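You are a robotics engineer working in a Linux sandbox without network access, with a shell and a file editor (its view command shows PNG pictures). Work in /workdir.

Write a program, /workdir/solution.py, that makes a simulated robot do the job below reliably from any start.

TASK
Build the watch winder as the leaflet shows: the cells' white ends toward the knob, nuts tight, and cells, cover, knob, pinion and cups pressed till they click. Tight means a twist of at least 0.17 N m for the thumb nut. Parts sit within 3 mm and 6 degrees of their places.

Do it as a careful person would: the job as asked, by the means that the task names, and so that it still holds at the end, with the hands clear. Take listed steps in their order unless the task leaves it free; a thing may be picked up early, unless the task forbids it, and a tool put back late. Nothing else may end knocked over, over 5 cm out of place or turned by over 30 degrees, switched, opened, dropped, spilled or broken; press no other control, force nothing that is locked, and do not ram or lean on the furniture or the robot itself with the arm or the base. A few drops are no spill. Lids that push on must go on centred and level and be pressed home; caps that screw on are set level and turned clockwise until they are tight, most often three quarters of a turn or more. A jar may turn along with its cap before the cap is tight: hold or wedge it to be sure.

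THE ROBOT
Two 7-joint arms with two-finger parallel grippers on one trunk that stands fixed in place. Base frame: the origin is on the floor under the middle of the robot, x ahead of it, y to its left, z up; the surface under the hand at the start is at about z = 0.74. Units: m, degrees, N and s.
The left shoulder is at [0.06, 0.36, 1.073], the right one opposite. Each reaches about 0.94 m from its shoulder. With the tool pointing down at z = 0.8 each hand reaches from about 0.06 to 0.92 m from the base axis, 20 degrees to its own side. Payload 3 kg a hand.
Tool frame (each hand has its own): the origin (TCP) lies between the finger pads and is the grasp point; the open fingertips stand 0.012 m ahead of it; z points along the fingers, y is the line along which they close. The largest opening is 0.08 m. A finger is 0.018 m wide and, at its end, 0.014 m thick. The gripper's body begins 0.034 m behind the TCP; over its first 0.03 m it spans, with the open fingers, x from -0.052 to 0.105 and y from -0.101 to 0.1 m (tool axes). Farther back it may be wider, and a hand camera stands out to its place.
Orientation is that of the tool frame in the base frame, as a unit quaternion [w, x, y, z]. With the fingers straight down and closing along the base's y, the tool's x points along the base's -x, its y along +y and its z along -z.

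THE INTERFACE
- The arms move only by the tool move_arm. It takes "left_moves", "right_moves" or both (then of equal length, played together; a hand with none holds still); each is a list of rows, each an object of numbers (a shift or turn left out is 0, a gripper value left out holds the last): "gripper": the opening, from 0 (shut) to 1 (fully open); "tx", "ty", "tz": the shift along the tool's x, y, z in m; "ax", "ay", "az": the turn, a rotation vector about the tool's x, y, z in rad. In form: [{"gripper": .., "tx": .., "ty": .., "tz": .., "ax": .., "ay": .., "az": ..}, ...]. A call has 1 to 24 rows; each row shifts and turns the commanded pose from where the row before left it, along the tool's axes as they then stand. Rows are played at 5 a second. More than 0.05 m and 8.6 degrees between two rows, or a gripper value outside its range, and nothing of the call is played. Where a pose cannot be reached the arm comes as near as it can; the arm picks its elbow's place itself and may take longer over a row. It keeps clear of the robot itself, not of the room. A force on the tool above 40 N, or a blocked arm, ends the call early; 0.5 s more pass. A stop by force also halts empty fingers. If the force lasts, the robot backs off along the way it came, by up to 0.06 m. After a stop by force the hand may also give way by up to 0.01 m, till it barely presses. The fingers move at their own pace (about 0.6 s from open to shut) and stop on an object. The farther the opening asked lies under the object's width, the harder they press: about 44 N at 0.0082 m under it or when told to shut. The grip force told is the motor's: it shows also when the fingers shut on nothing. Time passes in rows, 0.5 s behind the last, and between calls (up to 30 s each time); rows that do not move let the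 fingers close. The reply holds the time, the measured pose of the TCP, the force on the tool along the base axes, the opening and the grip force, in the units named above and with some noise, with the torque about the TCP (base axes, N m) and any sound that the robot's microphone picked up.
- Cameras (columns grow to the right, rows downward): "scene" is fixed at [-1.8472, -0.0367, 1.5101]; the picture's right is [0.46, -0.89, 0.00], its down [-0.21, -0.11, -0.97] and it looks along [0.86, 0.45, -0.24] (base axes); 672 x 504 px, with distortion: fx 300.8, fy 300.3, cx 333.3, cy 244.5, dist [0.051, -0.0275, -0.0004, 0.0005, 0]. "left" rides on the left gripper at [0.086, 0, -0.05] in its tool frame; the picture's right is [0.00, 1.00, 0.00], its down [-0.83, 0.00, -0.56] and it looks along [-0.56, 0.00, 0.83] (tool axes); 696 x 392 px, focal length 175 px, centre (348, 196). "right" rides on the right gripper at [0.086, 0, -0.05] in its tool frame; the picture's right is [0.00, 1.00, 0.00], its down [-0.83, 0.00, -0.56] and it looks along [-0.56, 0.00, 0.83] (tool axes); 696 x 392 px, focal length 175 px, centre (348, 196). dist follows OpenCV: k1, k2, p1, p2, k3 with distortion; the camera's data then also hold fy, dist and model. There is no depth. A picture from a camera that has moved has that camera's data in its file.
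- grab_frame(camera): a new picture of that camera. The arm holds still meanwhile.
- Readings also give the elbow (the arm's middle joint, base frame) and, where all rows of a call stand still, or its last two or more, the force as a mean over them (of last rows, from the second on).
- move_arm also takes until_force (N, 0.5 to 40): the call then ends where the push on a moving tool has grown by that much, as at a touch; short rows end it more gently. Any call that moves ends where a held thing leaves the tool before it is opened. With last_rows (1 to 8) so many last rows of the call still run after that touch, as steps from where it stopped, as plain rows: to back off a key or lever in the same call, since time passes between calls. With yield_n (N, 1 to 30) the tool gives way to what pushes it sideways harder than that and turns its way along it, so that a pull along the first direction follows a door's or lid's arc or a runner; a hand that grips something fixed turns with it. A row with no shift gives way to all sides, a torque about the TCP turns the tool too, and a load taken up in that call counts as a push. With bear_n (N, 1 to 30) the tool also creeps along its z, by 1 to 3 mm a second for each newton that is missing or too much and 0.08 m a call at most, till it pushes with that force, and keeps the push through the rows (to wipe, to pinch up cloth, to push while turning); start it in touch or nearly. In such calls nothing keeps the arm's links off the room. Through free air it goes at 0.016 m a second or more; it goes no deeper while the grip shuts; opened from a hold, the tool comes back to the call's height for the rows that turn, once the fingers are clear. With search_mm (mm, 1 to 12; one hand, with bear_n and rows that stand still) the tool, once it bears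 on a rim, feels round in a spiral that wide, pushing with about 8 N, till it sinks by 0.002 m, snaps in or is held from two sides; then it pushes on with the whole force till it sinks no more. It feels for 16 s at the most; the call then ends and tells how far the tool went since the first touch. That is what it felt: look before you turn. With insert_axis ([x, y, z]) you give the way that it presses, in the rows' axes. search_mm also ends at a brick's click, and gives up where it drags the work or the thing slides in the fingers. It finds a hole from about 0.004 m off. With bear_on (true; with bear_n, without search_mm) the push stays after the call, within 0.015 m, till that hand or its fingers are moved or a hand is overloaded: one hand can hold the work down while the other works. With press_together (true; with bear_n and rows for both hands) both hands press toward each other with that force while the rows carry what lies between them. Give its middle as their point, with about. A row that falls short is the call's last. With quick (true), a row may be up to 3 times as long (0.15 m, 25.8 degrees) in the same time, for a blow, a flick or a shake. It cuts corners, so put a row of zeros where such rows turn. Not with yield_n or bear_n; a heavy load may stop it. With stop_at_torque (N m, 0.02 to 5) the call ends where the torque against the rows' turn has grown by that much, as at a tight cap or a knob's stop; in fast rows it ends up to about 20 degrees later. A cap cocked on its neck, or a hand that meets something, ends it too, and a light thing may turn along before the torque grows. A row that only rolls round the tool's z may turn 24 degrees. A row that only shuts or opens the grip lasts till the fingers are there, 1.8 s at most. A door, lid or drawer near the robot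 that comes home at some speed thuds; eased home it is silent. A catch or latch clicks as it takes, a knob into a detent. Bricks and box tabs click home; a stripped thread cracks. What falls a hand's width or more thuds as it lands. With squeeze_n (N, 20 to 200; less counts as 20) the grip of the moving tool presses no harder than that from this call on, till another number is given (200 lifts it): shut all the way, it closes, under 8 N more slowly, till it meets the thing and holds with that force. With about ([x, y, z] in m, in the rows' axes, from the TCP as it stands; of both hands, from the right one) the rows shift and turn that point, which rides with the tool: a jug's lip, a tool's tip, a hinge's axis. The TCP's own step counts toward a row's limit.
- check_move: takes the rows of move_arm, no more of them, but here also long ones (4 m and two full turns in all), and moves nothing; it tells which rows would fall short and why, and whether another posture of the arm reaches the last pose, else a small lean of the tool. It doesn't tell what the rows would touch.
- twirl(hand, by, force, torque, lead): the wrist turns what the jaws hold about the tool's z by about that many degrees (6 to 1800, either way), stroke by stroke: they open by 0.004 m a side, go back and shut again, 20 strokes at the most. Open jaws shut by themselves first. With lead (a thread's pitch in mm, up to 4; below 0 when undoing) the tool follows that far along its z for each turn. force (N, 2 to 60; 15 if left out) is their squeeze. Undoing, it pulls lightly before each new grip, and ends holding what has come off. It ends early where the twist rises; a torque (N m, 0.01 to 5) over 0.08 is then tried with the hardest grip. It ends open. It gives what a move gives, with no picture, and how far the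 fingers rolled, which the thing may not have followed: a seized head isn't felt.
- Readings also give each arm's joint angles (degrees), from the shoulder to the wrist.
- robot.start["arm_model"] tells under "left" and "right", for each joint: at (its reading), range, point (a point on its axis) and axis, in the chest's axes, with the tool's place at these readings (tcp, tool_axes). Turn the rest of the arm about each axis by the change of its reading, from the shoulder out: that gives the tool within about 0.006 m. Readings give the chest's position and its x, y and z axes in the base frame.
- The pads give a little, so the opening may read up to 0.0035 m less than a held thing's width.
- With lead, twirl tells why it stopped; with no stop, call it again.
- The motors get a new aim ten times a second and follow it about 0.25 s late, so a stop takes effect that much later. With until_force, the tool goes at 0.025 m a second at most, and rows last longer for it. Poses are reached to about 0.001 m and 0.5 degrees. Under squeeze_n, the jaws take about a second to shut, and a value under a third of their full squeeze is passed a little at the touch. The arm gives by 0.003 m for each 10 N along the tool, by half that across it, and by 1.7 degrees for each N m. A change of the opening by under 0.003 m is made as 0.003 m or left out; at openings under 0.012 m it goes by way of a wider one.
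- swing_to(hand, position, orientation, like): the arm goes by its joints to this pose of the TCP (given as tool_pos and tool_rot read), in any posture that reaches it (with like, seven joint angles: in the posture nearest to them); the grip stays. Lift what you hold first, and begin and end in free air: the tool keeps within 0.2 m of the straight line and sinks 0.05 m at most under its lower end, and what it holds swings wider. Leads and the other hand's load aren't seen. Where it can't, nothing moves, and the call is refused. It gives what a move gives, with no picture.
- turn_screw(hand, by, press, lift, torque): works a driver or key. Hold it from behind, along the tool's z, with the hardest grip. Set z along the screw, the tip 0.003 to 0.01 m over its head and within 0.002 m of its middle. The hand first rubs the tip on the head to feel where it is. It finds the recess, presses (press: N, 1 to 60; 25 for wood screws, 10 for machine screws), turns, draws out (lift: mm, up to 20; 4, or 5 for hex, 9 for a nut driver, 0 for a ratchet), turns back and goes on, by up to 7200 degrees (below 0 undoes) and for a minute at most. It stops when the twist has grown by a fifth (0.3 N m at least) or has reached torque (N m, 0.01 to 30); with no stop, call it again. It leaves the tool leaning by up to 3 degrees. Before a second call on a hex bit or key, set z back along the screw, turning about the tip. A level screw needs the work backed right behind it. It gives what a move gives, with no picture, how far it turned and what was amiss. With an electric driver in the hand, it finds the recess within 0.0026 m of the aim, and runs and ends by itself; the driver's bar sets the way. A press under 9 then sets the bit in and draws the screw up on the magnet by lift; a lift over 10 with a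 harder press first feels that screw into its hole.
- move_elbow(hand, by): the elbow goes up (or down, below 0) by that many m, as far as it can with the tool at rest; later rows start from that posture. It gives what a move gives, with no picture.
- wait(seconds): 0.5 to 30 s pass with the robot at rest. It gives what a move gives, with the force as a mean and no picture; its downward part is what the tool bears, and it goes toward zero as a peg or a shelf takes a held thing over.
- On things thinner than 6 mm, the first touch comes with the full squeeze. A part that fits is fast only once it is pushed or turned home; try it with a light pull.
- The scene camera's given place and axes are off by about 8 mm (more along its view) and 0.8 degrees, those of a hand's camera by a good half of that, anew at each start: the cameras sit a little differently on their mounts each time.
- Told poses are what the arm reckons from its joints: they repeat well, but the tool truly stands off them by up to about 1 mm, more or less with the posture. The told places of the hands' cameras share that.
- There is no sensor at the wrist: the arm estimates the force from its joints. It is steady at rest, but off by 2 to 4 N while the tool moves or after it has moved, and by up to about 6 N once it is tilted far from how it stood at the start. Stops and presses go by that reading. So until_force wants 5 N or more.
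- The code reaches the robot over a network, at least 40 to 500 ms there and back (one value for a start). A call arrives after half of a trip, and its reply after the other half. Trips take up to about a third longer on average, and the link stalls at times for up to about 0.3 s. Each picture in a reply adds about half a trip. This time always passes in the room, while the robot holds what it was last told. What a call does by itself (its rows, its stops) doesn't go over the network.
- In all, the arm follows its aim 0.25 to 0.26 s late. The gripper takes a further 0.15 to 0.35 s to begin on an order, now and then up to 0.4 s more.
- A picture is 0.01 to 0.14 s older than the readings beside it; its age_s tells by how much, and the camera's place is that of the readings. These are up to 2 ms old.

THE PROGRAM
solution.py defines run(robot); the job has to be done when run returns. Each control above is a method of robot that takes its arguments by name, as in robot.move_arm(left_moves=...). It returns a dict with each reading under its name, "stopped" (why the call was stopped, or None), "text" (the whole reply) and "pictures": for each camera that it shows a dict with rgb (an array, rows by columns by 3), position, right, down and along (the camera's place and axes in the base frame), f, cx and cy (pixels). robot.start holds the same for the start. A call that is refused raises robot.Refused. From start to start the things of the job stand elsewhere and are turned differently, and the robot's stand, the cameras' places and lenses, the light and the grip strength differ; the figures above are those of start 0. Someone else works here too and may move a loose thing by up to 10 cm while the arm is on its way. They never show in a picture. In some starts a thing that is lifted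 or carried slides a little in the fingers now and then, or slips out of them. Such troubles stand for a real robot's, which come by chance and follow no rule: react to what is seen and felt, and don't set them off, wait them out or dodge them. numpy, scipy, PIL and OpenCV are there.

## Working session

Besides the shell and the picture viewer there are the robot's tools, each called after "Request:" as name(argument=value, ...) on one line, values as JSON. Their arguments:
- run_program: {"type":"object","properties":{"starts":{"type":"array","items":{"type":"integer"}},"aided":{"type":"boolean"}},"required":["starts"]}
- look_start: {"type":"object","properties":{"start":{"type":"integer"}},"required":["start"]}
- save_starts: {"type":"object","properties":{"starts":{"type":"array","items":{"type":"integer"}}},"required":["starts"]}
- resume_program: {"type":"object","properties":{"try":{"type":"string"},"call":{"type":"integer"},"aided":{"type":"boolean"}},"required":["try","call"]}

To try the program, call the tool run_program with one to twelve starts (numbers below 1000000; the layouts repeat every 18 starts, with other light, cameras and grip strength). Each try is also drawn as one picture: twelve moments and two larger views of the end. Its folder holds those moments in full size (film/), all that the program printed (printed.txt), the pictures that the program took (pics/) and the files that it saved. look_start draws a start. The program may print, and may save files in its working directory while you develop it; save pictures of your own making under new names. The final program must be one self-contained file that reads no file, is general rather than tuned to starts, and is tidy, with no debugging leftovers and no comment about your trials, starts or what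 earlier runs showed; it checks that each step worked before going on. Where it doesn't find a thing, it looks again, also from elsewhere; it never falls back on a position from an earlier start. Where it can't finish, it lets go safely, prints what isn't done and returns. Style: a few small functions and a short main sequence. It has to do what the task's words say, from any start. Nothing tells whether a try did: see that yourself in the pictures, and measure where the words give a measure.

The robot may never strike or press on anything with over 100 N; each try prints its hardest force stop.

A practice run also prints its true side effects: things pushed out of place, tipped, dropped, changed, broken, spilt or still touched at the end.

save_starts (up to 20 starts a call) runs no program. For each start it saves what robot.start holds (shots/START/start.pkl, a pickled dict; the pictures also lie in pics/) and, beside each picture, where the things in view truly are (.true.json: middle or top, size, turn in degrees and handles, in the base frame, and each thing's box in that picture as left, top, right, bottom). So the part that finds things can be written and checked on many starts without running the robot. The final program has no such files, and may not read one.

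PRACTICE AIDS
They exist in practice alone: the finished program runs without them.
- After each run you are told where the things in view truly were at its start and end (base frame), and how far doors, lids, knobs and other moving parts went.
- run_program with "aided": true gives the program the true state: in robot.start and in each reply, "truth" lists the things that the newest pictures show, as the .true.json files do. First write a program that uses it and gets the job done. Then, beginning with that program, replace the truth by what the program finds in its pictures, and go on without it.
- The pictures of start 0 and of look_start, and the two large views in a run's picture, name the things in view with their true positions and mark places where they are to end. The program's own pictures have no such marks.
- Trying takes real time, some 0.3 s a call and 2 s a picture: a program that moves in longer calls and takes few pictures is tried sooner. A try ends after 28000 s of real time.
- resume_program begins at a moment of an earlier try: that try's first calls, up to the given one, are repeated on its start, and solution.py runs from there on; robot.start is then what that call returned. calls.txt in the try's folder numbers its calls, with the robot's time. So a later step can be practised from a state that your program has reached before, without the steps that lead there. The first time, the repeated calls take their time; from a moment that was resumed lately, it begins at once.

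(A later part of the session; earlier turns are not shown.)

```bash
cd /workdir && cat src/f_* src/g_*
```

```text
# ---------------------------------------------------------------- choosing grasps and places

SLANTS = list(itertools.product((0, 15, -15, 30, -30), (0, 10, -10, 20, -20, 30, -30, 42, -42, 52, -52)))
DRAGGED = (box(224, 110, 0, 40), box(20, 40, 0, 40, 0, -57))


@dataclass(eq=False)
class Grasp:
    """An arm's hold on a thing: the tool's pose in the thing's frame and the width between the pads."""

    arm: Arm
    thing: Thing
    offset: np.ndarray
    width: float

    @property
    def tool(self):
        return self.thing.pose @ self.offset

    @property
    def load(self):
        return Thing(self.thing.kind, self.arm.tool @ np.linalg.inv(self.offset))


def effort(arm, tool):
    return (arm.strain(tool) ** 4).sum() + 0.3 * (apart(arm.tool, arm.parking) < 0.02)


def leaned(place, yaw, lean):
    """A tool leaned about its closing axis, raised so that the fingers' corners come no lower."""
    turn = np.radians(lean)
    lift = (12 * np.cos(turn) + 9 * abs(np.sin(turn)) - 12) * MM
    return raised(hand_pose(np.array(place) * MM, yaw) @ twist((0, 0, 0, 0, turn, 0)), lift)


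def grasps(bench, thing, slants=((0, 0),)):
    """The grasps that reach the thing and are clear of all else, the square and easy ones first."""
    kind = thing.kind
    for skew, lean in slants:
        offsets = [leaned((0, 0, kind.grip), yaw + skew, lean) for yaw in range(0, 360, 15 if kind.round else 90)]
        choices = [Grasp(arm, thing, offset, kind.width(offset[:3, 1])) for arm in bench.arms for offset in offsets]
        for grasp in sorted(choices, key=lambda grasp: effort(grasp.arm, grasp.tool)):
            if (grasp.width < 0.065 and bench.allows(grasp.arm, grasp.tool, grasp.width + 10 * MM, but=thing)
                    and not Thing(HOUSING, grasp.tool).touches(thing, 3 * MM)):
                yield grasp


def seatings(bench, grasp, seat):
    """The turns of a grasped part at which the arm reaches its seat with the fingers across the base, easiest first."""
    tools = {turn: seat.on(bench.base.pose) @ pose(yaw=turn) @ grasp.offset for turn in range(0, 360, seat.kind.period or 15)}
    return sorted((effort(grasp.arm, tool), turn) for turn, tool in tools.items()
                  if grasp.arm.strain(tool).max() < 1 and (seat.kind in WATCHES or abs(tool[:3, 1] @ bench.base.pose[:3, 1]) > 0.999))


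def direct_grasp(bench, parts, seat):
    """The easiest upright grasp that takes one of the parts to the seat, if there is one."""
    rated = [(effort(grasp.arm, grasp.tool) + cost, grasp)
             for part in parts for grasp in grasps(bench, part) for cost, _ in seatings(bench, grasp, seat)[:1]]
    return min(rated, key=lambda pair: pair[0])[1] if rated else None


def free_spots(bench, thing, others):
    """Places on the table with room for the thing and the fingers, the nearest first."""
    spots = np.array(list(itertools.product(np.arange(0.3, 0.85, 0.015), np.arange(-0.55, 0.55, 0.015), [TABLE])))
    spots = spots[bench.table.holds(spots + (0, 0, 0.01), -thing.kind.size - 0.03)]
    room = cKDTree(np.vstack([carry(other.pose, other.kind.cloud)[:, :2] for other in others])).query(spots[:, :2])[0]
    for other in others:
        room[other.kind.solids[0].holds(carry(np.linalg.inv(other.pose), spots), 5 * MM)] = 0
    shortfall = np.maximum(thing.kind.corners[:, 1].max() + 0.045 - room, 0)
    order = np.argsort(np.linalg.norm(spots - thing.place, axis=1) + 30 * shortfall)
    return spots[order[shortfall[order] < 0.03]]


def stopover(bench, grasp, seat=None, keep_clear=(), tipped=np.eye(4)):
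    """A pose on the table to which the grasp can take its thing, and from which that can go to its seat."""
    arm, kind, others = grasp.arm, grasp.thing.kind, [*bench.things(but=grasp.thing), *keep_clear]
    takers = [other for other in bench.arms if not seat or reaches_over(other, seat.on(bench.base.pose)[:3, 3])]
    for spot in free_spots(bench, grasp.thing, others):
        if any(reaches_over(other, spot, 0.9) for other in takers):
            places = [pose(spot, yaw) @ tipped for yaw in range(0, 360, 30)]
            for place in sorted(places, key=lambda place: effort(arm, place @ grasp.offset))[:8]:
                if (bench.allows(arm, place @ grasp.offset, grasp.width + 10 * MM, but=grasp.thing, limit=0.95, margin=8 * MM)
                        and not any(Thing(kind, place).touches(other, 15 * MM) for other in others)):
                    was, grasp.thing.pose = grasp.thing.pose, place
                    onward = not seat or direct_grasp(bench, [grasp.thing], seat)
                    grasp.thing.pose = was
                    if onward:
                        return place
    return None


def turnover(bench, thing):
    """A grasp that leans toward a toppled thing's top, and a place at which the hand leans the other way and so stands it up."""
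    choices = []
    for grasp in grasps(bench, thing, [(0, lean) for lean in (-33, 48, -20, 35, -10, 20, 0)]):
        if abs(grasp.offset[0, 1]) > 0.99 and grasp.offset[1, 2] > -0.01:
            choices.append((np.degrees(np.arcsin(grasp.offset[1, 2])) + (48 if grasp.offset[1, 0] < 0 else 33), grasp))
    for turn, grasp in sorted(choices, key=lambda choice: -choice[0]):
        tipped = twist((0, 0, 0, -np.radians(turn), 0, 0))
        lowest = min(carry(tipped, thing.kind.corners)[:, 2].min(), (tipped @ grasp.offset)[2, 3] - 20 * MM)
        place = stopover(bench, grasp, tipped=raised(tipped, -lowest))
        if place is not None:
            return grasp, place
    return None, None


def reaches_over(arm, point, limit=0.99):
    return arm.strain(hand_pose(point + (0, 0, 0.02), arm.easy_yaw(point))).max() < limit


def workable(bench, base, spare=0.0):
    """Whether a base in this pose leaves an upright hand room and reach at each seat and at the bridge."""
    places = np.array([seat.on(base)[:3, 3] for seat in SEATS])
    feet = carry(np.linalg.inv(bench.leaflet.pose), places) * (1, 1, 0)
    hands = [thing.pose @ leaned((0, 0, BRIDGE.grip), 0, 0) for thing in bench.loose if thing.kind is BRIDGE]
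    return (not LEAFLET.solids[0].holds(feet, 0.08 + spare).any()
            and all(any(reaches_over(arm, place, 0.98 - spare / 0.24) for arm in bench.arms) for place in places)
            and not any(Thing(piece, hand).touches(Thing(BASE, base), 5 * MM + spare / 2)
                        for hand in hands for piece in (HOUSING, hand_shape(42))))


def base_route(bench):
    """Poses along which to slide the base to a workable place, and the loose things that lie in that way."""
    start, others = np.array([*bench.base.place[:2], yaw_of(bench.base.pose)]), bench.things(but=bench.base)
    points = np.vstack([carry(other.pose, other.kind.cloud) for other in others])
    owners = np.repeat(np.arange(len(others)), [len(other.kind.cloud) for other in others])
    near = (np.linalg.norm(points - bench.base.place, axis=1) < 0.35) & (points[:, 2] < TABLE + 0.04)
    points, owners, best = points[near], owners[near], (np.inf, None, None)
    for change in itertools.product(np.arange(-0.15, 0.01, 0.01), np.arange(-0.1, 0.11, 0.02), range(-90, 91, 10)):
        cost = np.linalg.norm(np.multiply(change, (1, 1, 0.0015)))
        if cost < best[0]:
            route = [pose((x, y, TABLE), yaw) for x, y, yaw in np.linspace(start, start + change, 9)[1:]]
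            swept = np.any([solid.holds(carry(np.linalg.inv(step), points), 8 * MM) for step in route for solid in DRAGGED], 0)
            in_way = [others[owner] for owner in set(owners[swept])]
            cost += sum(0.1 if thing in bench.loose and thing.kind is not BRIDGE else np.inf for thing in in_way)
            if cost < best[0] and workable(bench, route[-1], spare=0.012):
                best = cost, route, in_way
    if not best[1]:
        raise Trouble("there is no room to draw the base within reach")
    return best[1:]


def base_grasp(bench, route):
    """A grasp of the base, by the motor's pocket and the front edge, that can follow the route."""
    for lean, yaw, arm in itertools.product((0, 3, -3, 6, -6), (0, 180), bench.arms):
        offset = leaned((0, -23.5, BASE.grip + 6 - 12), yaw, lean) @ pose((0, 0, -6 * MM))
        if all(bench.allows(arm, step @ offset, 0.071, but=bench.base) for step in (bench.base.pose, *route)):
            return Grasp(arm, bench.base, offset, 0.0625)
    raise Trouble("no hand gets hold of the base")


# ---------------------------------------------------------------- taking and setting down

def unmoved(before, after):
    return apart(before, after) < 6 * MM and abs(before - after).max() < 0.1


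def approach(bench, grasp):
    """Looks at a thing twice on the way down to it; tells whether it lies as the grasp was chosen for."""
    arm, thing, chosen = grasp.arm, grasp.thing, grasp.tool
    for height in (TRAVEL, chosen[2, 3] + 55 * MM):
        bench.travel(arm, at_height(grasp.tool, height), opening=grasp.width + 10 * MM)
        view = arm.look()
        update_around(bench, view, thing.place)
        if not unmoved(chosen, grasp.tool):
            return False
    if measure(thing, [view], bench.things(but=thing)) < 0.35:
        bench.loose.remove(thing)
        raise Trouble(f"the {thing.kind.name} is not where it was")
    if thing.kind in WATCHES:
        turn_to_crown(thing, [view])
    return unmoved(chosen, grasp.tool) and bench.allows(arm, grasp.tool, grasp.width + 10 * MM, but=thing, limit=1.03, margin=0)


def pick(bench, grasp):
    """Takes a thing up; tells whether it was there to be taken in that grasp."""
    arm, thing = grasp.arm, grasp.thing
    if not approach(bench, grasp):
        return False
    arm.go(raised(grasp.tool, thing.kind.height + (18 - thing.kind.grip) * MM))
    arm.move(grasp.tool, step=5 * MM, until_force=8)
    if arm.tool[2, 3] > grasp.tool[2, 3] + 2.5 * MM:
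        raise Trouble(f"the fingers met something at the {thing.kind.name}")
    arm.settle(grasp.tool)
    arm.grip(0)
    bench.loose.remove(thing)
    if not min(map(thing.kind.width, np.eye(3)[:2])) - 4.5 * MM < arm.opening < grasp.width + 2.5 * MM:
        arm.let_go()
        raise Trouble(f"the fingers did not close on the {thing.kind.name}")
    held = np.linalg.inv(grasp.offset)
    held[:3, 3] = carry(np.linalg.inv(arm.tool), thing.place) * (1, 0, 1)
    grasp.offset, arm.grasp = np.linalg.inv(held), grasp
    arm.lift(0.02)
    return True


def set_down(bench, grasp, place):
    arm, thing, goal = grasp.arm, grasp.thing, place @ grasp.offset
    bench.travel(arm, bench.over(arm, goal))
    update_around(bench, arm.look(), place[:3, 3])
    if any(Thing(thing.kind, place).touches(other, 5 * MM) for other in bench.things()):
        raise Trouble(f"the place for the {thing.kind.name} is taken")
    arm.go(raised(goal, 15 * MM))
    arm.feel(goal)
    arm.let_go()
    thing.pose = place
    bench.loose.append(thing)


def shift(bench, thing, seat=None, keep_clear=()):
    """Moves a thing to a free place on the table; if no hand gets at it, its nearest neighbour goes first."""
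    nearest = sorted(bench.loose, key=lambda other: apart(other.pose, thing.pose))
    for other in nearest[:3]:
        for grasp in itertools.islice(grasps(bench, other, SLANTS), 4):
            place = stopover(bench, grasp, seat, keep_clear) if other is thing else stopover(bench, grasp, None, [other, *keep_clear])
            if place is not None:
                if pick(bench, grasp):
                    set_down(bench, grasp, place)
                return
    raise Trouble(f"no hand can bring the {thing.kind.name} nearer")


def stand_up(bench, thing):
    """Turns a toppled thing back by up to a right angle; the next look at it tells how it has come to lie."""
    grasp, place = turnover(bench, thing)
    if not grasp:
        shift(bench, thing)
    elif pick(bench, grasp):
        set_down(bench, grasp, place)
        thing.kind, thing.pose = thing.kind.upright, at_height(pose(carry(place, thing.kind.corners.mean(0))), TABLE)


def take(bench, seat):
    """Takes up a part in a grasp that brings it to its seat, by way of other places if need be."""
    for _ in range(8):
        if bench.doubtful or not any(thing.kind is seat.kind for thing in bench.loose):
            survey(bench)
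        parts = [thing for thing in bench.loose if thing.kind is seat.kind]
        if not parts:
            raise Trouble(f"the {seat.kind.name} is not to be seen")
        grasp = direct_grasp(bench, parts, seat)
        if not grasp:
            shift(bench, min(parts, key=lambda part: apart(part.pose, seat.on(bench.base.pose))), seat)
        elif pick(bench, grasp):
            return grasp
    raise Trouble(f"the {seat.kind.name} could not be taken up")


def drag_base(bench, route):
    """Slides the base along the route by its motor pocket and its front edge."""
    grasp = base_grasp(bench, route)
    arm = grasp.arm
    for height in (TRAVEL, TABLE + 0.07):
        bench.travel(arm, at_height(grasp.tool, height), opening=grasp.width + 8.5 * MM)
        if locate_base(bench, [arm.look()]) > 10 * MM:
            return
    arm.settle(raised(grasp.tool, 35 * MM))
    if arm.feel(grasp.tool, 0) > 4 * MM and arm.bear(grasp.tool, 8, 6, search_mm=3) > 4 * MM:
        raise Trouble("the finger did not find the motor's pocket")
    arm.move(at_height(arm.tool, grasp.tool[2, 3]))
    arm.grip(0)
    for step in route:
        if not arm.move(step @ grasp.offset, step=8 * MM):
            break
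    bench.base.pose = at_height(pose(grasp.load.place, yaw_of(grasp.load.pose)), TABLE)
    arm.let_go()
    bench.travel(arm, at_height(arm.tool, TRAVEL))
    locate_base(bench, [arm.look()])


def bring_base_in_reach(bench):
    for _ in range(8):
        if workable(bench, bench.base.pose):
            return
        route, in_way = base_route(bench)
        if in_way:
            shift(bench, in_way[0], keep_clear=[Thing(BASE, step) for step in route])
        else:
            drag_base(bench, route)
    raise Trouble("the base is still out of reach")


# ---------------------------------------------------------------- fitting

def aim(bench, grasp, seat):
    """Brings a held part down over its seat, measuring the base on the way; returns the part's pose in the seat."""
    arm = grasp.arm
    for _ in range(3):
        turns = seatings(bench, grasp, seat)
        if not turns:
            break
        home = Thing(seat.kind, seat.on(bench.base.pose) @ pose(yaw=turns[0][1]))
        bench.travel(arm, bench.over(arm, home.pose @ grasp.offset))
        if locate_base(bench, [arm.look()], [grasp.load]) < 6 * MM:
            arm.go(raised(seat.on(bench.base.pose) @ pose(yaw=turns[0][1]) @ grasp.offset, (seat.guide + 12) * MM))
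            view = arm.look()
            check_hold(grasp, view)
            if locate_base(bench, [view], [grasp.load]) < 6 * MM:
                return seat.on(bench.base.pose) @ pose(yaw=turns[0][1])
    raise Trouble(f"the {seat.kind.name} does not get to its seat")


def check_hold(grasp, view):
    """Makes up for a part having slid down in the fingers."""
    load = grasp.load
    if refine([load], [view], (0.4, 0.4, 4, 0, 0, 0), reaches=(6, 3, 2, 1.5)) < 0.15:
        raise Trouble(f"the {load.kind.name} sits askew in the fingers")
    slide = grasp.load.place[2] - load.place[2]
    if slide > 1.5 * MM:
        grasp.offset = raised(grasp.offset, slide)


def insert(arm, seat, goal):
    """Feels a held part onto its guide and pushes it down; a nut is left on top of its thread."""
    hung, arm.clicked = (seat.stop + 3) * MM, False
    arm.settle(raised(goal, (seat.guide + 3) * MM))
    height = arm.feel(goal)
    if height > hung:
        height = arm.bear(goal, 8, 6, search_mm=3)
    if height < (seat.guide - 3) * MM and seat.kind is not NUT and (seat.click or height > 1.5 * MM):
        height = arm.bear(goal, 14 if seat.kind.shiny else 28, 14)
    if height > max(hung, (seat.guide - 3) * MM):
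        raise Trouble(f"the {seat.kind.name} does not go in")


def press_home(arm, seat, goal):
    """Presses a part with the shut fingertips till it clicks."""
    top = at_height(goal, TABLE + (seat.place[2] + seat.click + 12) * MM)
    arm.grip(0)
    arm.settle(raised(top, 12 * MM))
    arm.feel(top)
    height = arm.bear(top, 30, 20)
    arm.lift()
    if not arm.clicked and height > 1 * MM:
        raise Trouble(f"the {seat.kind.name} does not click")


def screw_down(arm, goal):
    """Spins a nut down in strokes over the wrist's whole range, and tightens it by the twist."""
    roll, rows = 23.9, 11
    start = hand_pose(goal[:3, 3] + (0, 0, 1.5 * MM), arm.easy_yaw(goal[:3, 3]) + roll * rows / 2)
    arm.grasp = None
    for _ in range(8):
        arm.grip(0.03)
        arm.play([{"az": -np.radians(roll)}] * max(1, round((roll * rows / 2 - arm.wrist_turn(arm.tool)) / roll)))
        arm.move(start)
        arm.settle(start)
        arm.play([{"gripper": 0}] + [{"az": np.radians(roll), "tz": roll / 360 * MM}] * rows, squeeze_n=25)
    arm.grip(0.03)
    arm.play([{"az": -np.radians(roll)}] * 5)
    stops = 0
    for _ in range(5):
        arm.settle(hand_pose(start[:3, 3], arm.easy_yaw(goal[:3, 3])))
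        arm.call(arm.robot.twirl, hand=arm.name, by=720, force=60, torque=0.25, lead=1)
        stops += "torque asked" in arm.text
        if stops == 2:
            return
    raise Trouble("the thumb nut does not come tight")


def confirm(bench, arm, seat, home):
    """Looks whether a part that has been let go lies in its seat; one that stands high counts as loose again."""
    part = Thing(seat.kind, home)
    if refine([part], [arm.look()], (1, 1, 3, 0, 0, 0), [bench.base, *bench.seated()], (5, 3, 2, 1.5)) < 0.25:
        raise Trouble(f"the {seat.kind.name} is not in its seat")
    if part.place[2] > home[2, 3] + 3.5 * MM:
        bench.loose.append(part)
        raise Trouble(f"the {seat.kind.name} stands too high")


def fit(bench, seat):
    """Takes a part, puts it in its seat and makes it fast."""
    grasp = take(bench, seat)
    arm, home = grasp.arm, aim(bench, grasp, seat)
    goal = home @ grasp.offset
    insert(arm, seat, goal)
    if seat.kind is NUT:
        screw_down(arm, goal)
    arm.let_go()
    if seat.click and not arm.clicked:
        press_home(arm, seat, goal)
    if not arm.clicked:
        confirm(bench, arm, seat, home)
    bench.done.append(seat)


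# ---------------------------------------------------------------- the job

def free_hands(bench):
    """Sets down whatever a hand still holds."""
    for arm in bench.arms:
        if arm.grasp:
            place = stopover(bench, arm.grasp)
            if place is None:
                raise Trouble(f"there is no room to set the {arm.grasp.thing.kind.name} down")
            arm.lift()
            set_down(bench, arm.grasp, place)


def persist(bench, step, *arguments):
    """Runs a step, and again with free hands if it fails."""
    for attempts_left in range(4, -1, -1):
        try:
            free_hands(bench)
            return step(bench, *arguments)
        except Trouble as trouble:
            if not attempts_left:
                raise
            print(f"Trying again: {trouble}.")


def run(robot):
    bench = Bench(robot)
    try:
        persist(bench, survey)
        persist(bench, bring_base_in_reach)
        for seat in SEATS:
            persist(bench, fit, seat)
        print("The watch winder is built.")
    except Trouble as trouble:
        print(f"Stopped: {trouble}. Not fitted: {', '.join(seat.kind.name for seat in SEATS[len(bench.done):])}.")
    try:
        persist(bench, Bench.park)
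    except Trouble as trouble:
        print(f"The arms are not parked: {trouble}.")
```

```bash
cd /workdir && cat dev/log.py && echo ------- && cat dev/x4.py && echo ------ && cat dev/rl.py dev/dl.py dev/build.sh dev/sm.sh dev/ed.py dev/v.py; nproc
```

```text
# ======== development logging
import pickle, re, time, os
np.set_printoptions(precision=2,suppress=True,linewidth=200)
LOG=open('log.txt','w'); T0=time.time(); DEV=dict(n=0,clock=0,truth=[],views=[],bench=None,seen={})
def log(*a): print(*a,file=LOG); LOG.flush()
def pstr(T): return np.r_[T[:3,3]*1000,Rotation.from_matrix(T[:3,:3]).as_euler('xyz',degrees=True)].round(1)
def _extra(t): return ' | '.join(l for l in t.split('\n') if not re.match(r'(left|right|clock|chest)',l)).replace("the force on the tool changed by as much as was asked; the commanded pose now lies on the row's line, as far along as the tool got",'TOUCH')[:400]
_call=Arm.call
def _call2(self,control,**kw):
    def ctl(**kw):
        r=control(**kw); DEV['n']+=1; DEV['clock']=r['clock']; h=self.name; rows=kw.get(h+'_moves')
        w,x,y,z=r[h+'_tool_rot']; T=pose(r[h+'_tool_pos'],turn=Rotation.from_quat([x,y,z,w]).as_matrix())
        o={k:v for k,v in kw.items() if not k.endswith('_moves') and k!='hand'}
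        log(f"    #{DEV['n']} {r['clock']:.1f} {h[0]} {len(rows) if rows else '-'}{o or ''} {(T[:3,3]*1000).round(1)} yaw {yaw_of(T[:3,:3]@DOWN):.1f} lean {np.linalg.norm(lean_of(T)):.1f} j {[round(j) for j in r[h+'_joint angles']]} F {[round(f) for f in r[h+'_contact_force']]} w {r[h+'_grip_width']*1000:.1f} g {r[h+'_grasp_force']} {_extra(r['text'])}")
        return r
    return _call(self,ctl,**kw)
Arm.call=_call2
def _look(self):
    r=self.robot.grab_frame(camera=self.name); DEV['n']+=1; pic=r['pictures'][self.name]; v=View(pic,self); v.n=DEV['n']; v.truth=r.get('truth') or []
    b=DEV['bench']; g=self.grasp
    rec=dict(n=v.n,arm=self.name,pic={k:x for k,x in pic.items() if k!='rgb'},tool=self.tool,opening=self.opening,mount=self.mount,truth=v.truth,held=g and (g.thing.kind.name,g.offset),state=_state(b))
    with open('views.pkl','ab') as f: pickle.dump(rec,f)
    if not DEV.get('saved') is None or True: cv2.imwrite(f'v{v.n}.png',pic['rgb'][:,:,::-1])
    DEV['view']=v; log(f'    #{v.n} look {self.name}'); return v
Arm.look=_look
def _state(b):
    return dict(done=len(b.done),surveys=b.surveys,mounts=[a.mount.round(7).tolist() for a in b.arms],table=b.table and b.table.corners.round(4).tolist(),
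        things=[(t.kind.name,t.pose.round(6).tolist()) for t in (b.leaflet,b.base,*b.rests,*b.loose) if t],
        held=[a.grasp and (a.grasp.thing.kind.name,a.grasp.offset.round(6).tolist(),a.grasp.width) for a in b.arms])
NAMES={'base':'winder base','bridge':'brass bridge','cover':'cell cover','cup':'watch cup','pinion':'red pinion','knob':'speed knob'}
def _true(view,kind,p):
    c=[t for t in view.truth if t['name']==NAMES.get(kind.name,kind.name)]
    if not c: return 'no truth'
    t=min(c,key=lambda t:np.linalg.norm(np.array(t['centre'][:2])-p[:2,3]))
    d=p[:3,:3].T@(np.array([*t['centre'][:2],t['foot_top_z'][0]])-p[:3,3])*1000
    return f"true {d.round(1)} h {(t['foot_top_z'][1]-t['foot_top_z'][0])*1000:.0f} dyaw {wrap(t['yaw']-yaw_of(p),kind.period or 360) if kind.period else 0:.0f} tilt {t['tilt']}"
def _wrap(name,before=None,after=None):
    f=globals()[name]
    def g(*a,**k):
        if before: before(*a,**k)
        try: r=f(*a,**k)
        except Trouble as e: log(f'  !{name}: {e}'); raise
        if after: after(r,*a,**k)
        return r
    globals()[name]=g
def _fit_before(b,seat):
    log(f"FIT {SEATS.index(seat)} {seat.kind.name} call {DEV['n']} clock {DEV['clock']:.0f} real {time.time()-T0:.0f}")
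    with open('states.txt','a') as f: f.write(repr((DEV['n'],_state(b)))+'\n')
_wrap('fit',_fit_before)
_wrap('take_stock',None,lambda r,b,views,kinds: log(' stock',pstr(b.base.pose),len(b.loose),'of',len(SEATS)-len(b.done),' '.join(f'{t.kind.name}{(t.place[:2]*1000).round()}' for t in b.loose)))
_wrap('calibrate',None,lambda r,b,arm,marks: log(' mount',arm.name,pstr(arm.mount)))
_wrap('approach',lambda b,g: log(f' approach {g.thing.kind.name} {g.arm.name} {pstr(g.thing.pose)} lean {np.linalg.norm(lean_of(g.tool)):.0f} strain {g.arm.strain(g.tool)}'),
      lambda r,b,g: log('  there',r,pstr(g.thing.pose),'agree %.2f'%measure(Thing(g.thing.kind,g.thing.pose),[DEV['view']],b.things(but=g.thing),(1.5,)),_true(DEV['view'],g.thing.kind,g.thing.pose)))
_wrap('set_down',lambda b,g,p: log(f' set_down {g.thing.kind.name} {pstr(p)}'))
_wrap('drag_base',lambda b,route: log(' drag',pstr(b.base.pose),pstr(route[-1])))
_wrap('locate_base',None,lambda r,b,views,load=(): log('  base moved %.1f'%(r*1000),pstr(b.base.pose)[[0,1,5]],'agree %.2f'%measure(Thing(BASE,b.base.pose),views,[*b.seated(),*b.loose,*load],(1.5,)),_true(views[-1],BASE,b.base.pose)))
def _hold(grasp,view):
    t=grasp.load; p=t.pose; a=refine([t],[view],(2,2,2,4,4,0 if t.kind.round else 2),(),(5,3,2,1.5))
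    D=np.linalg.inv(view.tool); d=(D[:3,:3]@(t.place-p[:3,3]))*1000; r=D[:3,:3]@Rotation.from_matrix(t.pose[:3,:3]@p[:3,:3].T).as_rotvec(degrees=True)
    log('  hold agree %.2f'%a,d.round(1),r.round(1),_true(view,t.kind,p))
_wrap('check_hold',_hold)
def _seated(r,bench,arm,seat,home):
    v=DEV['view']; t=Thing(seat.kind,home); a=refine([t],[v],(1,1,3,2,2,0 if t.kind.round else 2),[bench.base,*bench.seated()])
    if seat.kind in WATCHES: turn_to_crown(t,[v])
    log('  SEATED',seat.kind.name,'click',arm.clicked,'agree %.2f'%a,pstr(np.linalg.inv(home)@t.pose),_true(v,seat.kind,home))
_wrap('confirm',None,_seated)
_st=Arm.straighten
def _st2(self): log('  straighten',self.name); _st(self)
Arm.straighten=_st2
for _n,_sig in (('feel',0),('bear',0)):
    def _mk(n,f):
        def g(self,goal,*a,**k):
            r=f(self,goal,*a,**k); log(f'  {n}{a}{k or ""} h {r*1000:.1f} off {((self.tool-goal)[:2,3]*1000).round(1)} click {self.clicked}'); return r
        return g
    setattr(Arm,_n,_mk(_n,getattr(Arm,_n)))
_binit=Bench.__init__
def _binit2(self,robot):
    _binit(self,robot); DEV['bench']=self
    if 'STATE' in globals():
        DEV['n'],s=STATE; KD={k.name:k for k in[BASE,LEAFLET,CELL_REST,BRIDGE_REST,*PARTS]}; c=np.array(s['table']); self.table=Solid(c[:4]/MM,c[4:]/MM,edges=''); self.surveys=s['surveys']
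        for a,m,h in zip(self.arms,s['mounts'],s['held']):
            a.mount=np.array(m); a.grasp=h and Grasp(a,Thing(KD[h[0]],np.eye(4)),np.array(h[1]),h[2])
        for n,p in s['things']:
            t=Thing(KD[n],np.array(p))
            if n=='leaflet': self.leaflet=t
            elif n=='base': self.base=t
            elif 'rest' in n: self.rests.append(t)
            else: self.loose.append(t)
        self.done=SEATS[:s['done']]
Bench.__init__=_binit2
if 'STATE' in globals():
    def run(robot):
        bench=Bench(robot)
        for seat in SEATS[len(bench.done):globals().get('UNTIL',99)]: persist(bench,fit,seat)
-------

def shoot(bench,thing,kind):
    arm=min(bench.arms,key=lambda a:effort(a,hand_pose(thing.place,a.easy_yaw(thing.place)))); place=thing.place.copy(); t=None
    for k,(h,dy) in enumerate(((0.15,0),(0.075,0),(0.075,80),(0.075,-80))):
        tool=hand_pose(place+(0,0,h),arm.easy_yaw(place)+dy)
        if bench.allows(arm,tool):
            bench.travel(arm,tool,opening=0.05); v=arm.look()
            c=[t for t in v.truth if t['name']==NAMES.get(kind.name,kind.name) and np.linalg.norm(np.array(t['centre'][:2])-place[:2])<0.1]
            if c:
                t=min(c,key=lambda t:np.linalg.norm(np.array(t['centre'][:2])-place[:2])); place[:2]=t['centre'][:2]; thing.pose=pose(place)
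            log('DOWN',kind.name,'|',v.n,'|',place.tolist(),'|',c and t)
    print(kind.name,t and (t['tilt'],t['foot_top_z']))
def topple(bench,kind,twice):
    for thing in [t for t in bench.loose if t.kind is kind and not getattr(t,'down',0)]:
        keep=kind.postures[:]; add_toppled(kind,0); fake=kind.postures.pop(); fake.solids,fake.edges,fake.patches=kind.solids,kind.edges,kind.patches; fake.round=kind.round; fake.grip=min(kind.grip,max(13,fake.grip)); fake.period=kind.period
        thing.kind=fake
        if kind.round: thing.pose=pose(thing.place,180*(thing.place[1]<0))
        grasp,place=turnover(bench,thing)
        if grasp and pick(bench,grasp): break
        thing.kind=kind
    else: print(kind.name,'no plan'); return
    set_down(bench,grasp,place); thing.kind=kind; thing.down=1
    thing.pose=at_height(pose(carry(place,kind.corners.mean(0))),TABLE)
    shoot(bench,thing,kind)
def run(robot):
    bench=Bench(robot); survey(bench); seed=int(robot.start['left_tool_pos'][0]*1e4)
    for kind in [KNOB,MOTOR,PINION,SMALL_GEAR,LARGE_GEAR,SPACER,NUT,CUP,WATCHES[seed%2],SMALL_GEAR,NUT]:
        try: free_hands(bench); topple(bench,kind,False)
        except Trouble as e: print(kind.name,e)
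    log('FINAL')
    try:
        for arm in bench.arms: sweep(bench,arm,(0.4,0.58,0.71))
    except Trouble as e: print(e)
    log('ENDSTATE',repr((DEV['n'],_state(bench))))
------
from dl import *
import sys
KD={k.name:k for k in[BASE,LEAFLET,CELL_REST,BRIDGE_REST,*PARTS]}
NAMES={'base':'winder base','bridge':'brass bridge','cover':'cell cover','cup':'watch cup','pinion':'red pinion','knob':'speed knob'}
class FR: start={f'{h}_{k}':v for h,s in(('left',1),('right',-1)) for k,v in dict(tool_rot=[0,0,1,0],tool_pos=[0.35,0.55*s,1.05],grip_width=0.08,**{'joint angles':[0]*7}).items()}
def recs(run):
    out={}
    with open(f'/workdir/runs/{run}/views.pkl','rb') as f:
        while True:
            try: r=pickle.load(f); r['run']=run; out[r['n']]=r
            except EOFError: return out
def bench_of(s):
    b=Bench(FR())
    if s['table']: c=np.array(s['table']); b.table=Solid(c[:4]/MM,c[4:]/MM,edges='')
    for a,m,h in zip(b.arms,s['mounts'],s['held']):
        a.mount=np.array(m); a.grasp=h and Grasp(a,Thing(KD[h[0]],np.eye(4)),np.array(h[1]),h[2])
    for n,p in s['things']:
        t=Thing(KD[n],np.array(p))
        if n=='leaflet': b.leaflet=t
        elif n=='base': b.base=t
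        elif 'rest' in n: b.rests.append(t)
        else: b.loose.append(t)
    b.done=SEATS[:s['done']]; b.surveys=s['surveys']; return b
def view_of(r,b):
    arm=b.arms[r['arm']=='right']; arm.tool,arm.opening=r['tool'],r['opening']
    v=View(dict(r['pic'],rgb=cv2.imread(f"/workdir/runs/{r['run']}/v{r['n']}.png")[:,:,::-1].copy()),arm); v.truth=r['truth']; v.n=r['n']; return v
def at(run,n):
    r=recs(run)[n]; b=bench_of(r['state']); return b,view_of(r,b)
def draw(ch,table,things,g=0.0022):
    a=ch.colours(0.012,g)[0]*[1,1,2]
    l=np.stack([a[...,2]+(2*a[...,0]+a[...,1])/3,a[...,2]+(-a[...,0]+a[...,1])/3,a[...,2]-(a[...,0]+2*a[...,1])/3],-1)
    im=np.ascontiguousarray(np.clip(np.exp(l)*120,0,255).astype(np.uint8)[...,::-1])
    if table: cv2.polylines(im,[np.int32((table.corners[:4,:2]-ch.low)/g)],True,(255,0,0))
    for t in things:
        cv2.polylines(im,[cv2.convexHull(np.int32((carry(t.pose,t.kind.corners)[:,:2]-ch.low)/g+0.5))],True,(0,255,0))
        cv2.putText(im,t.kind.name[:7],np.int32((t.place[:2]-ch.low)/g+[8,-8]),0,0.35,(255,255,255))
    return im
import glob,pickle,types,json,time,os
import numpy as np
np.set_printoptions(precision=2,suppress=True,linewidth=220)
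SRC=''.join(open(f).read() for f in sorted(glob.glob('/workdir/src/*.py')))
exec(compile(SRC,'SRC','exec'),globals())
class FakeArm:
    def __init__(s,name): s.name=name; s.mount=np.eye(4)
def mkview(pic,arm):
    arm.tool=pose(pic['tool_pos'],turn=pic['tool_R']); arm.opening=pic['grip']; v=View(pic,arm); v.pic=pic; return v
def loadset(run):
    arms={h:FakeArm(h) for h in ('left','right')}; V={}
    for f in sorted(glob.glob(f'/workdir/runs/{run}/v_*.pkl')):
        n=os.path.basename(f)[2:-4]; V[n]=mkview(pickle.load(open(f,'rb')),arms[n.split('_')[0]])
    truth={}
    for v in V.values():
        for t in v.pic['truth']: truth[(t['name'],tuple(t['centre']))]=t
    return arms,V,list(truth.values())
RUNS=[os.path.basename(p) for p in sorted(glob.glob('/workdir/runs/00[67]_*'))]
def mstr(m): return np.r_[m[:3,3]*1000,Rotation.from_matrix(m[:3,:3]).as_rotvec(degrees=True)]
def pstr(T): return np.r_[T[:3,3]*1000,Rotation.from_matrix(T[:3,:3]).as_euler('xyz',degrees=True)]
def overlay(view,things,blockers=(),sz=380,pad=6):
    P=[outline(t,view,blockers)[1] for t in things]; uv=np.vstack(P)
    if len(uv)==0: return np.zeros((sz,sz,3),np.uint8)
    c=(uv.min(0)+uv.max(0))/2; r=(uv.max(0)-uv.min(0)).max()/2+pad; k=sz/(2*r)
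    M=np.array([[k,0,sz/2-k*c[0]],[0,k,sz/2-k*c[1]]])
    im=cv2.warpAffine(view.image[...,::-1].astype(np.uint8),M,(sz,sz),flags=cv2.INTER_CUBIC)
    for q in uv@M[:,:2].T+M[:,2]: cv2.circle(im,(int(q[0]*16),int(q[1]*16)),10,(0,255,0),-1,cv2.LINE_AA,4)
    return im
def sheet(ims,n,path='/workdir/pics/a.png'):
    ims=list(ims)
    while len(ims)%n: ims.append(ims[0]*0)
    cv2.imwrite(path,np.vstack([np.hstack(ims[i:i+n]) for i in range(0,len(ims),n)]))
#!/bin/sh
# build.sh [extra files]: solution.py = src + extras
cd /workdir && cat src/*.py "$@" > solution.py && python3 -c "import ast;ast.parse(open('/workdir/solution.py').read())" && wc -l solution.py
#!/bin/bash
# sm.sh RUNNO : troubles and key events of each start of a run
for d in /workdir/runs/$1_*; do echo "== $(basename $d) $(grep '^FIT' $d/log.txt | tail -1)"; grep -E '^FIT|^  !|passed its limit|left the tool|thud|crack|^ drag' $d/log.txt | awk '/^FIT/{f=$2" "$3;next}{print "  ["f"] "$0}' | sed -E 's/ j \[[^]]*\]//; s/stops so far[^|]*\|//; s/\(the readings.*//' | cut -c1-${2:-210}; done
def _p(f): return '/workdir/'+f if '/' in f else f'/workdir/src/{f}.py'
def sub(f,a,b):
    f=_p(f); s=open(f).read(); assert s.count(a)==1,(f,a,s.count(a)); open(f,'w').write(s.replace(a,b))
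def between(f,a,b,new):
    f=_p(f); s=open(f).read(); i=s.index(a); j=s.index(b,i) if b else len(s); open(f,'w').write(s[:i]+new+s[j:])
from rl import *
run=sys.argv[1]; ns=list(map(int,sys.argv[2:])); ims=[cv2.imread(f'/workdir/runs/{run}/v{n}.png') for n in ns]
sheet(ims,2)
2
```

```bash
cd /workdir && dev/build.sh dev/log.py dev/x4.py
```

```text
1372 solution.py
```

Request:
run_program(starts=[1,2,5,15,16,17], aided=true)

```text
start 1: the program ran to its end; ended at 573 s after 346 calls; force stops 0; side effects: none; picture: runs/027_start1/film.png
truly, at the start (base frame, m): winder base middle [0.656, -0.024, 0.775], turned -98.0 degrees; motor middle [0.596, 0.284, 0.759], turned -85.0 degrees; small gear middle [0.616, 0.157, 0.747], turned 136.0 degrees; large gear middle [0.81, 0.112, 0.756], turned 15.0 degrees; spacer middle [0.477, 0.098, 0.754], turned 154.0 degrees; small gear middle [0.576, 0.416, 0.747], turned 31.0 degrees; large gear middle [0.512, 0.41, 0.756], turned 129.0 degrees; spacer middle [0.755, 0.121, 0.754], turned -95.0 degrees; brass bridge middle [0.535, -0.03, 0.757], turned -90.0 degrees; gold watch middle [0.807, -0.05, 0.758], turned 118.0 degrees; silver watch middle [0.792, -0.252, 0.758], turned -68.0 degrees; cell middle [0.679, 0.382, 0.747], turned 10.0 degrees; cell middle [0.54, 0.327, 0.747], turned -11.0 degrees; cell cover middle [0.706, 0.22, 0.75], turned -73.0 degrees; red pinion middle [0.649, 0.278, 0.747], turned 163.0 degrees; thumb nut middle [0.831, -0.122, 0.747], turned -52.0 degrees
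truly, at the end (base frame, m): winder base middle [0.656, -0.024, 0.775], turned -98.0 degrees; motor middle [0.596, 0.284, 0.759], turned -85.0 degrees; small gear middle [0.499, -0.195, 0.747], turned 177.0 degrees; large gear middle [0.81, 0.112, 0.756], turned 15.0 degrees; spacer middle [0.477, 0.098, 0.754], turned 154.0 degrees; small gear middle [0.591, 0.443, 0.748], turned -125.0 degrees; spacer middle [0.777, 0.214, 0.748], turned -133.0 degrees; brass bridge middle [0.535, -0.03, 0.757], turned -90.0 degrees; gold watch middle [0.807, -0.05, 0.758], turned 118.0 degrees; silver watch middle [0.753, -0.232, 0.765], turned -52.0 degrees; cell middle [0.679, 0.382, 0.747], turned 10.0 degrees; cell cover middle [0.708, 0.221, 0.75], turned -73.0 degrees; red pinion middle [0.649, 0.278, 0.747], turned 163.0 degrees; thumb nut middle [0.831, -0.122, 0.747], turned -52.0 degrees; watch cup middle [0.498, -0.272, 0.754], turned -160.0 degrees; thumb nut middle [0.666, 0.266, 0.746], turned 67.0 degrees
knob None
motor no plan
pinion no plan
small gear (0, [0.74, 0.753])
large gear no plan
spacer (90, [0.736, 0.759])
thumb nut None
cup None
silver watch (120, [0.724, 0.805])
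small gear (111, [0.733, 0.763])
thumb nut no plan

start 2: the program ran to its end; ended at 573 s after 383 calls; force stops 0; side effects: none; picture: runs/027_start2/film.png
truly, at the start (base frame, m): winder base middle [0.612, -0.042, 0.775], turned -84.0 degrees; motor middle [0.438, 0.026, 0.759], turned -161.0 degrees; small gear middle [0.673, 0.229, 0.747], turned 69.0 degrees; large gear middle [0.758, 0.018, 0.756], turned -153.0 degrees; spacer middle [0.496, 0.406, 0.754], turned 119.0 degrees; small gear middle [0.664, 0.472, 0.747], turned 89.0 degrees; large gear middle [0.448, 0.282, 0.756], turned 53.0 degrees; spacer middle [0.629, 0.338, 0.754], turned -25.0 degrees; brass bridge middle [0.5, -0.075, 0.757], turned -88.0 degrees; gold watch middle [0.664, -0.227, 0.758], turned -22.0 degrees; silver watch middle [0.497, -0.269, 0.758], turned -152.0 degrees; cell middle [0.662, 0.291, 0.747], turned 34.0 degrees; cell middle [0.436, 0.067, 0.747], turned 0.0 degrees; cell cover middle [0.745, 0.234, 0.75], turned 84.0 degrees; red pinion middle [0.584, 0.139, 0.747], turned -163.0 degrees; thumb nut middle [0.593, -0.301, 0.747], turned 145.0 degrees
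truly, at the end (base frame, m): winder base middle [0.612, -0.042, 0.775], turned -84.0 degrees; motor middle [0.627, 0.15, 0.752], turned -120.0 degrees; small gear middle [0.61, 0.217, 0.747], turned 168.0 degrees; large gear middle [0.833, 0.038, 0.756], turned -127.0 degrees; spacer middle [0.498, 0.395, 0.748], turned -1.0 degrees; small gear middle [0.664, 0.472, 0.747], turned 89.0 degrees; large gear middle [0.448, 0.282, 0.756], turned 53.0 degrees; spacer middle [0.629, 0.338, 0.754], turned -25.0 degrees; brass bridge middle [0.5, -0.075, 0.757], turned -88.0 degrees; gold watch middle [0.664, -0.227, 0.758], turned -22.0 degrees; silver watch middle [0.506, -0.285, 0.765], turned -150.0 degrees; cell middle [0.662, 0.291, 0.747], turned 34.0 degrees; cell middle [0.436, 0.067, 0.747], turned 0.0 degrees; cell cover middle [0.745, 0.234, 0.75], turned 84.0 degrees; red pinion middle [0.584, 0.139, 0.747], turned -163.0 degrees; thumb nut middle [0.593, -0.301, 0.747], turned 145.0 degrees
knob None
motor (90, [0.74, 0.764])
pinion no plan
small gear (0, [0.74, 0.753])
large gear the large gear slipped out of the fingers
spacer (90, [0.738, 0.758])
thumb nut (90, [0.74, 0.765])
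cup (90, [0.735, 0.803])
silver watch (90, [0.731, 0.801])
small gear no plan
thumb nut the fingers met something at the thumb nut

start 5: the program ran to its end; ended at 719 s after 420 calls; force stops 0; side effects: none; picture: runs/027_start5/film.png
truly, at the start (base frame, m): winder base middle [0.647, -0.077, 0.775], turned -88.0 degrees; motor middle [0.638, 0.248, 0.759], turned 71.0 degrees; small gear middle [0.776, 0.329, 0.747], turned -106.0 degrees; large gear middle [0.852, 0.325, 0.756], turned 80.0 degrees; spacer middle [0.712, 0.189, 0.754], turned -54.0 degrees; small gear middle [0.694, 0.335, 0.747], turned -126.0 degrees; large gear middle [0.562, 0.42, 0.756], turned -94.0 degrees; spacer middle [0.482, 0.121, 0.754], turned 20.0 degrees; brass bridge middle [0.492, -0.032, 0.757], turned -90.0 degrees; gold watch middle [0.755, -0.515, 0.758], turned -32.0 degrees; silver watch middle [0.785, -0.408, 0.758], turned -35.0 degrees; cell middle [0.769, 0.075, 0.747], turned -45.0 degrees; cell middle [0.807, -0.149, 0.747], turned 47.0 degrees; cell cover middle [0.532, 0.295, 0.75], turned -112.0 degrees; red pinion middle [0.775, -0.068, 0.747], turned 105.0 degrees; thumb nut middle [0.635, -0.307, 0.747], turned -63.0 degrees
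truly, at the end (base frame, m): winder base middle [0.647, -0.077, 0.775], turned -88.0 degrees; motor middle [0.659, 0.254, 0.752], turned -30.0 degrees; small gear middle [0.758, 0.348, 0.748], turned 155.0 degrees; large gear middle [0.852, 0.325, 0.756], turned 80.0 degrees; spacer middle [0.712, 0.189, 0.754], turned -54.0 degrees; small gear middle [0.685, 0.335, 0.747], turned -165.0 degrees; large gear middle [0.566, 0.461, 0.756], turned 110.0 degrees; gold watch middle [0.725, -0.52, 0.766], turned -90.0 degrees; silver watch middle [0.785, -0.408, 0.758], turned -35.0 degrees; cell middle [0.769, 0.075, 0.747], turned -45.0 degrees; cell middle [0.807, -0.149, 0.747], turned 47.0 degrees; red pinion middle [0.775, -0.068, 0.747], turned 105.0 degrees; thumb nut middle [0.632, -0.319, 0.752], turned 0.0 degrees; watch cup middle [0.735, -0.32, 0.769], turned 119.0 degrees; speed knob middle [0.805, -0.213, 0.748], turned 70.0 degrees; leaflet middle [0.979, -0.137, 0.873], turned -86.0 degrees
knob no plan
motor (90, [0.74, 0.764])
pinion no plan
small gear (0, [0.74, 0.753])
large gear (0, [0.74, 0.772])
spacer (90, [0.739, 0.758])
thumb nut (90, [0.736, 0.768])
cup (90, [0.736, 0.802])
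gold watch (90, [0.73, 0.802])
small gear (112, [0.734, 0.761])
thumb nut (90, [0.737, 0.766])

start 15: the program ran to its end; ended at 698 s after 449 calls; force stops 0; side effects: winder nut1 on the floor; picture: runs/027_start15/film.png
truly, at the start (base frame, m): winder base middle [0.617, 0.059, 0.775], turned -5.0 degrees; motor middle [0.611, 0.173, 0.759], turned 124.0 degrees; small gear middle [0.487, 0.289, 0.747], turned 20.0 degrees; large gear middle [0.737, 0.334, 0.756], turned 151.0 degrees; spacer middle [0.727, 0.167, 0.754], turned -23.0 degrees; small gear middle [0.661, 0.244, 0.747], turned 99.0 degrees; large gear middle [0.661, 0.472, 0.756], turned 25.0 degrees; spacer middle [0.407, 0.288, 0.754], turned -171.0 degrees; brass bridge middle [0.397, 0.001, 0.757], turned -86.0 degrees; gold watch middle [0.629, -0.102, 0.758], turned -119.0 degrees; silver watch middle [0.692, -0.402, 0.758], turned 46.0 degrees; cell middle [0.686, 0.186, 0.747], turned 75.0 degrees; cell middle [0.552, 0.217, 0.747], turned -28.0 degrees; cell cover middle [0.512, 0.404, 0.75], turned 38.0 degrees; red pinion middle [0.49, 0.188, 0.747], turned 64.0 degrees; thumb nut middle [0.452, -0.26, 0.747], turned 93.0 degrees
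truly, at the end (base frame, m): winder base middle [0.617, 0.059, 0.775], turned -5.0 degrees; motor middle [0.61, 0.292, 0.752], turned -30.0 degrees; small gear middle [0.479, 0.289, 0.748], turned 84.0 degrees; large gear middle [0.737, 0.334, 0.756], turned 151.0 degrees; spacer middle [0.727, 0.167, 0.754], turned -23.0 degrees; small gear middle [0.733, 0.232, 0.748], turned -44.0 degrees; large gear middle [0.68, 0.44, 0.753], turned -158.0 degrees; spacer middle [0.407, 0.423, 0.748], turned -179.0 degrees; brass bridge middle [0.397, 0.001, 0.757], turned -86.0 degrees; gold watch middle [0.629, -0.102, 0.758], turned -119.0 degrees; silver watch middle [0.7, -0.323, 0.758], turned 122.0 degrees; cell middle [0.686, 0.186, 0.747], turned 75.0 degrees; cell middle [0.552, 0.217, 0.747], turned -28.0 degrees; cell cover middle [0.512, 0.404, 0.75], turned 38.0 degrees; red pinion middle [0.41, 0.345, 0.747], turned 100.0 degrees; thumb nut middle [0.443, -0.248, 0.752], turned -119.0 degrees
knob the knob is not where it was
motor (90, [0.74, 0.764])
pinion (0, [0.74, 0.754])
small gear (115, [0.734, 0.762])
large gear (122, [0.72, 0.786])
spacer (90, [0.738, 0.758])
thumb nut (90, [0.739, 0.765])
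cup None
silver watch (120, [0.724, 0.805])
small gear (112, [0.734, 0.761])
thumb nut the place for the thumb nut is taken

start 16: the program crashed; ended at 64 s after 39 calls; force stops 0; side effects: none; picture: runs/027_start16/film.png
truly, at the start (base frame, m): winder base middle [0.51, -0.115, 0.775], turned 92.0 degrees; motor middle [0.608, 0.137, 0.759], turned -22.0 degrees; large gear middle [0.631, 0.353, 0.756], turned -141.0 degrees; spacer middle [0.493, 0.48, 0.754], turned 82.0 degrees; large gear middle [0.625, 0.239, 0.756], turned 171.0 degrees; brass bridge middle [0.374, -0.053, 0.757], turned -74.0 degrees; gold watch middle [0.586, -0.299, 0.758], turned 24.0 degrees; silver watch middle [0.636, -0.096, 0.758], turned -66.0 degrees; cell middle [0.474, 0.386, 0.747], turned -32.0 degrees; cell middle [0.462, 0.166, 0.747], turned 34.0 degrees; cell cover middle [0.506, 0.286, 0.75], turned -97.0 degrees; watch cup middle [0.44, -0.439, 0.754], turned 83.0 degrees; thumb nut middle [0.53, -0.418, 0.747], turned 136.0 degrees; speed knob middle [0.686, -0.361, 0.748], turned -25.0 degrees; leaflet middle [0.805, -0.032, 0.873], turned -93.0 degrees; bridge rest middle [0.374, -0.053, 0.747], turned -74.0 degrees
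truly, at the end (base frame, m): winder base middle [0.51, -0.115, 0.775], turned 92.0 degrees; motor middle [0.608, 0.137, 0.759], turned -22.0 degrees; small gear middle [0.329, 0.206, 0.747], turned -76.0 degrees; large gear middle [0.631, 0.353, 0.756], turned -141.0 degrees; spacer middle [0.493, 0.48, 0.754], turned 82.0 degrees; small gear middle [0.331, 0.106, 0.747], turned 28.0 degrees; large gear middle [0.625, 0.239, 0.756], turned 171.0 degrees; spacer middle [0.335, 0.278, 0.754], turned 110.0 degrees; brass bridge middle [0.374, -0.053, 0.757], turned -74.0 degrees; gold watch middle [0.586, -0.299, 0.758], turned 24.0 degrees; silver watch middle [0.636, -0.096, 0.758], turned -66.0 degrees; cell middle [0.474, 0.386, 0.747], turned -32.0 degrees; cell middle [0.462, 0.166, 0.747], turned 34.0 degrees; cell cover middle [0.506, 0.286, 0.75], turned -97.0 degrees; thumb nut middle [0.334, -0.234, 0.747], turned -1.0 degrees; watch cup middle [0.44, -0.439, 0.754], turned 83.0 degrees
Traceback (most recent call last):
  File "solution.py", line 1364, in run
    bench=Bench(robot); survey(bench); seed=int(robot.start['left_tool_pos'][0]*1e4)
                        ~~~~~~^^^^^^^
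  File "solution.py", line 797, in survey
    calibrate(bench, arm, [bench.base, *bench.loose])
    ~~~~~~~~~^^^^^^^^^^^^^^^^^^^^^^^^^^^^^^^^^^^^^^^^
  File "solution.py", line 1285, in g
    try: r=f(*a,**k)
           ~^^^^^^^^
  File "solution.py", line 744, in calibrate
    agreement = refine(marks, views, (5, 5, 0, 0, 0, 3), marks, reaches, mount_play=(5, 5, 5, 1, 1, 1))
  File "solution.py", line 371, in refine
    blocks = [np.vstack([edge_equations(thing, view, blockers, reach) for view in views]) for thing in things]
              ~~~~~~~~~^^^^^^^^^^^^^^^^^^^^^^^^^^^^^^^^^^^^^^^^^^^^^^^^^^^^^^^^^^^^^^^^^^
ValueError: need at least one array to concatenate

start 17: the program ran to its end; ended at 637 s after 445 calls; force stops 0; side effects: winder nut1 on the floor; picture: runs/027_start17/film.png
truly, at the start (base frame, m): winder base middle [0.787, -0.193, 0.775], turned -80.0 degrees; motor middle [0.924, 0.169, 0.759], turned -122.0 degrees; small gear middle [0.622, -0.095, 0.747], turned -120.0 degrees; large gear middle [0.835, 0.107, 0.756], turned 41.0 degrees; spacer middle [0.669, 0.201, 0.754], turned -39.0 degrees; small gear middle [0.701, 0.107, 0.747], turned 66.0 degrees; large gear middle [0.577, 0.261, 0.756], turned -73.0 degrees; spacer middle [0.619, 0.184, 0.754], turned 25.0 degrees; brass bridge middle [0.53, -0.113, 0.757], turned -90.0 degrees; gold watch middle [0.553, -0.524, 0.758], turned -42.0 degrees; silver watch middle [0.785, -0.545, 0.758], turned -177.0 degrees; cell middle [0.528, 0.206, 0.747], turned 7.0 degrees; cell middle [0.708, -0.003, 0.747], turned -11.0 degrees; cell cover middle [0.744, 0.303, 0.75], turned 46.0 degrees; red pinion middle [0.493, 0.281, 0.747], turned -10.0 degrees; thumb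 nut middle [0.583, -0.31, 0.747], turned 170.0 degrees
truly, at the end (base frame, m): winder base middle [0.787, -0.193, 0.775], turned -80.0 degrees; motor middle [0.924, 0.169, 0.759], turned -122.0 degrees; small gear middle [0.626, -0.07, 0.748], turned 54.0 degrees; large gear middle [0.835, 0.107, 0.756], turned 41.0 degrees; spacer middle [0.734, 0.139, 0.748], turned 90.0 degrees; small gear middle [0.688, 0.111, 0.748], turned 31.0 degrees; large gear middle [0.652, 0.34, 0.756], turned 68.0 degrees; spacer middle [0.619, 0.184, 0.754], turned 25.0 degrees; brass bridge middle [0.53, -0.113, 0.757], turned -90.0 degrees; gold watch middle [0.553, -0.524, 0.758], turned -42.0 degrees; silver watch middle [0.764, -0.536, 0.765], turned 30.0 degrees; cell middle [0.528, 0.206, 0.747], turned 7.0 degrees; cell middle [0.708, -0.003, 0.747], turned -11.0 degrees; cell cover middle [0.744, 0.303, 0.75], turned 46.0 degrees; thumb nut middle [0.579, -0.318, 0.752], turned -179.0 degrees; watch cup middle [0.647, -0.17, 0.754], turned -47.0 degrees
knob None
motor no plan
pinion (100, [0.735, 0.759])
small gear (112, [0.734, 0.761])
large gear (0, [0.74, 0.772])
spacer (90, [0.737, 0.759])
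thumb nut (90, [0.736, 0.768])
cup None
silver watch (90, [0.735, 0.796])
small gear (115, [0.734, 0.762])
thumb nut the place for the thumb nut is taken
```

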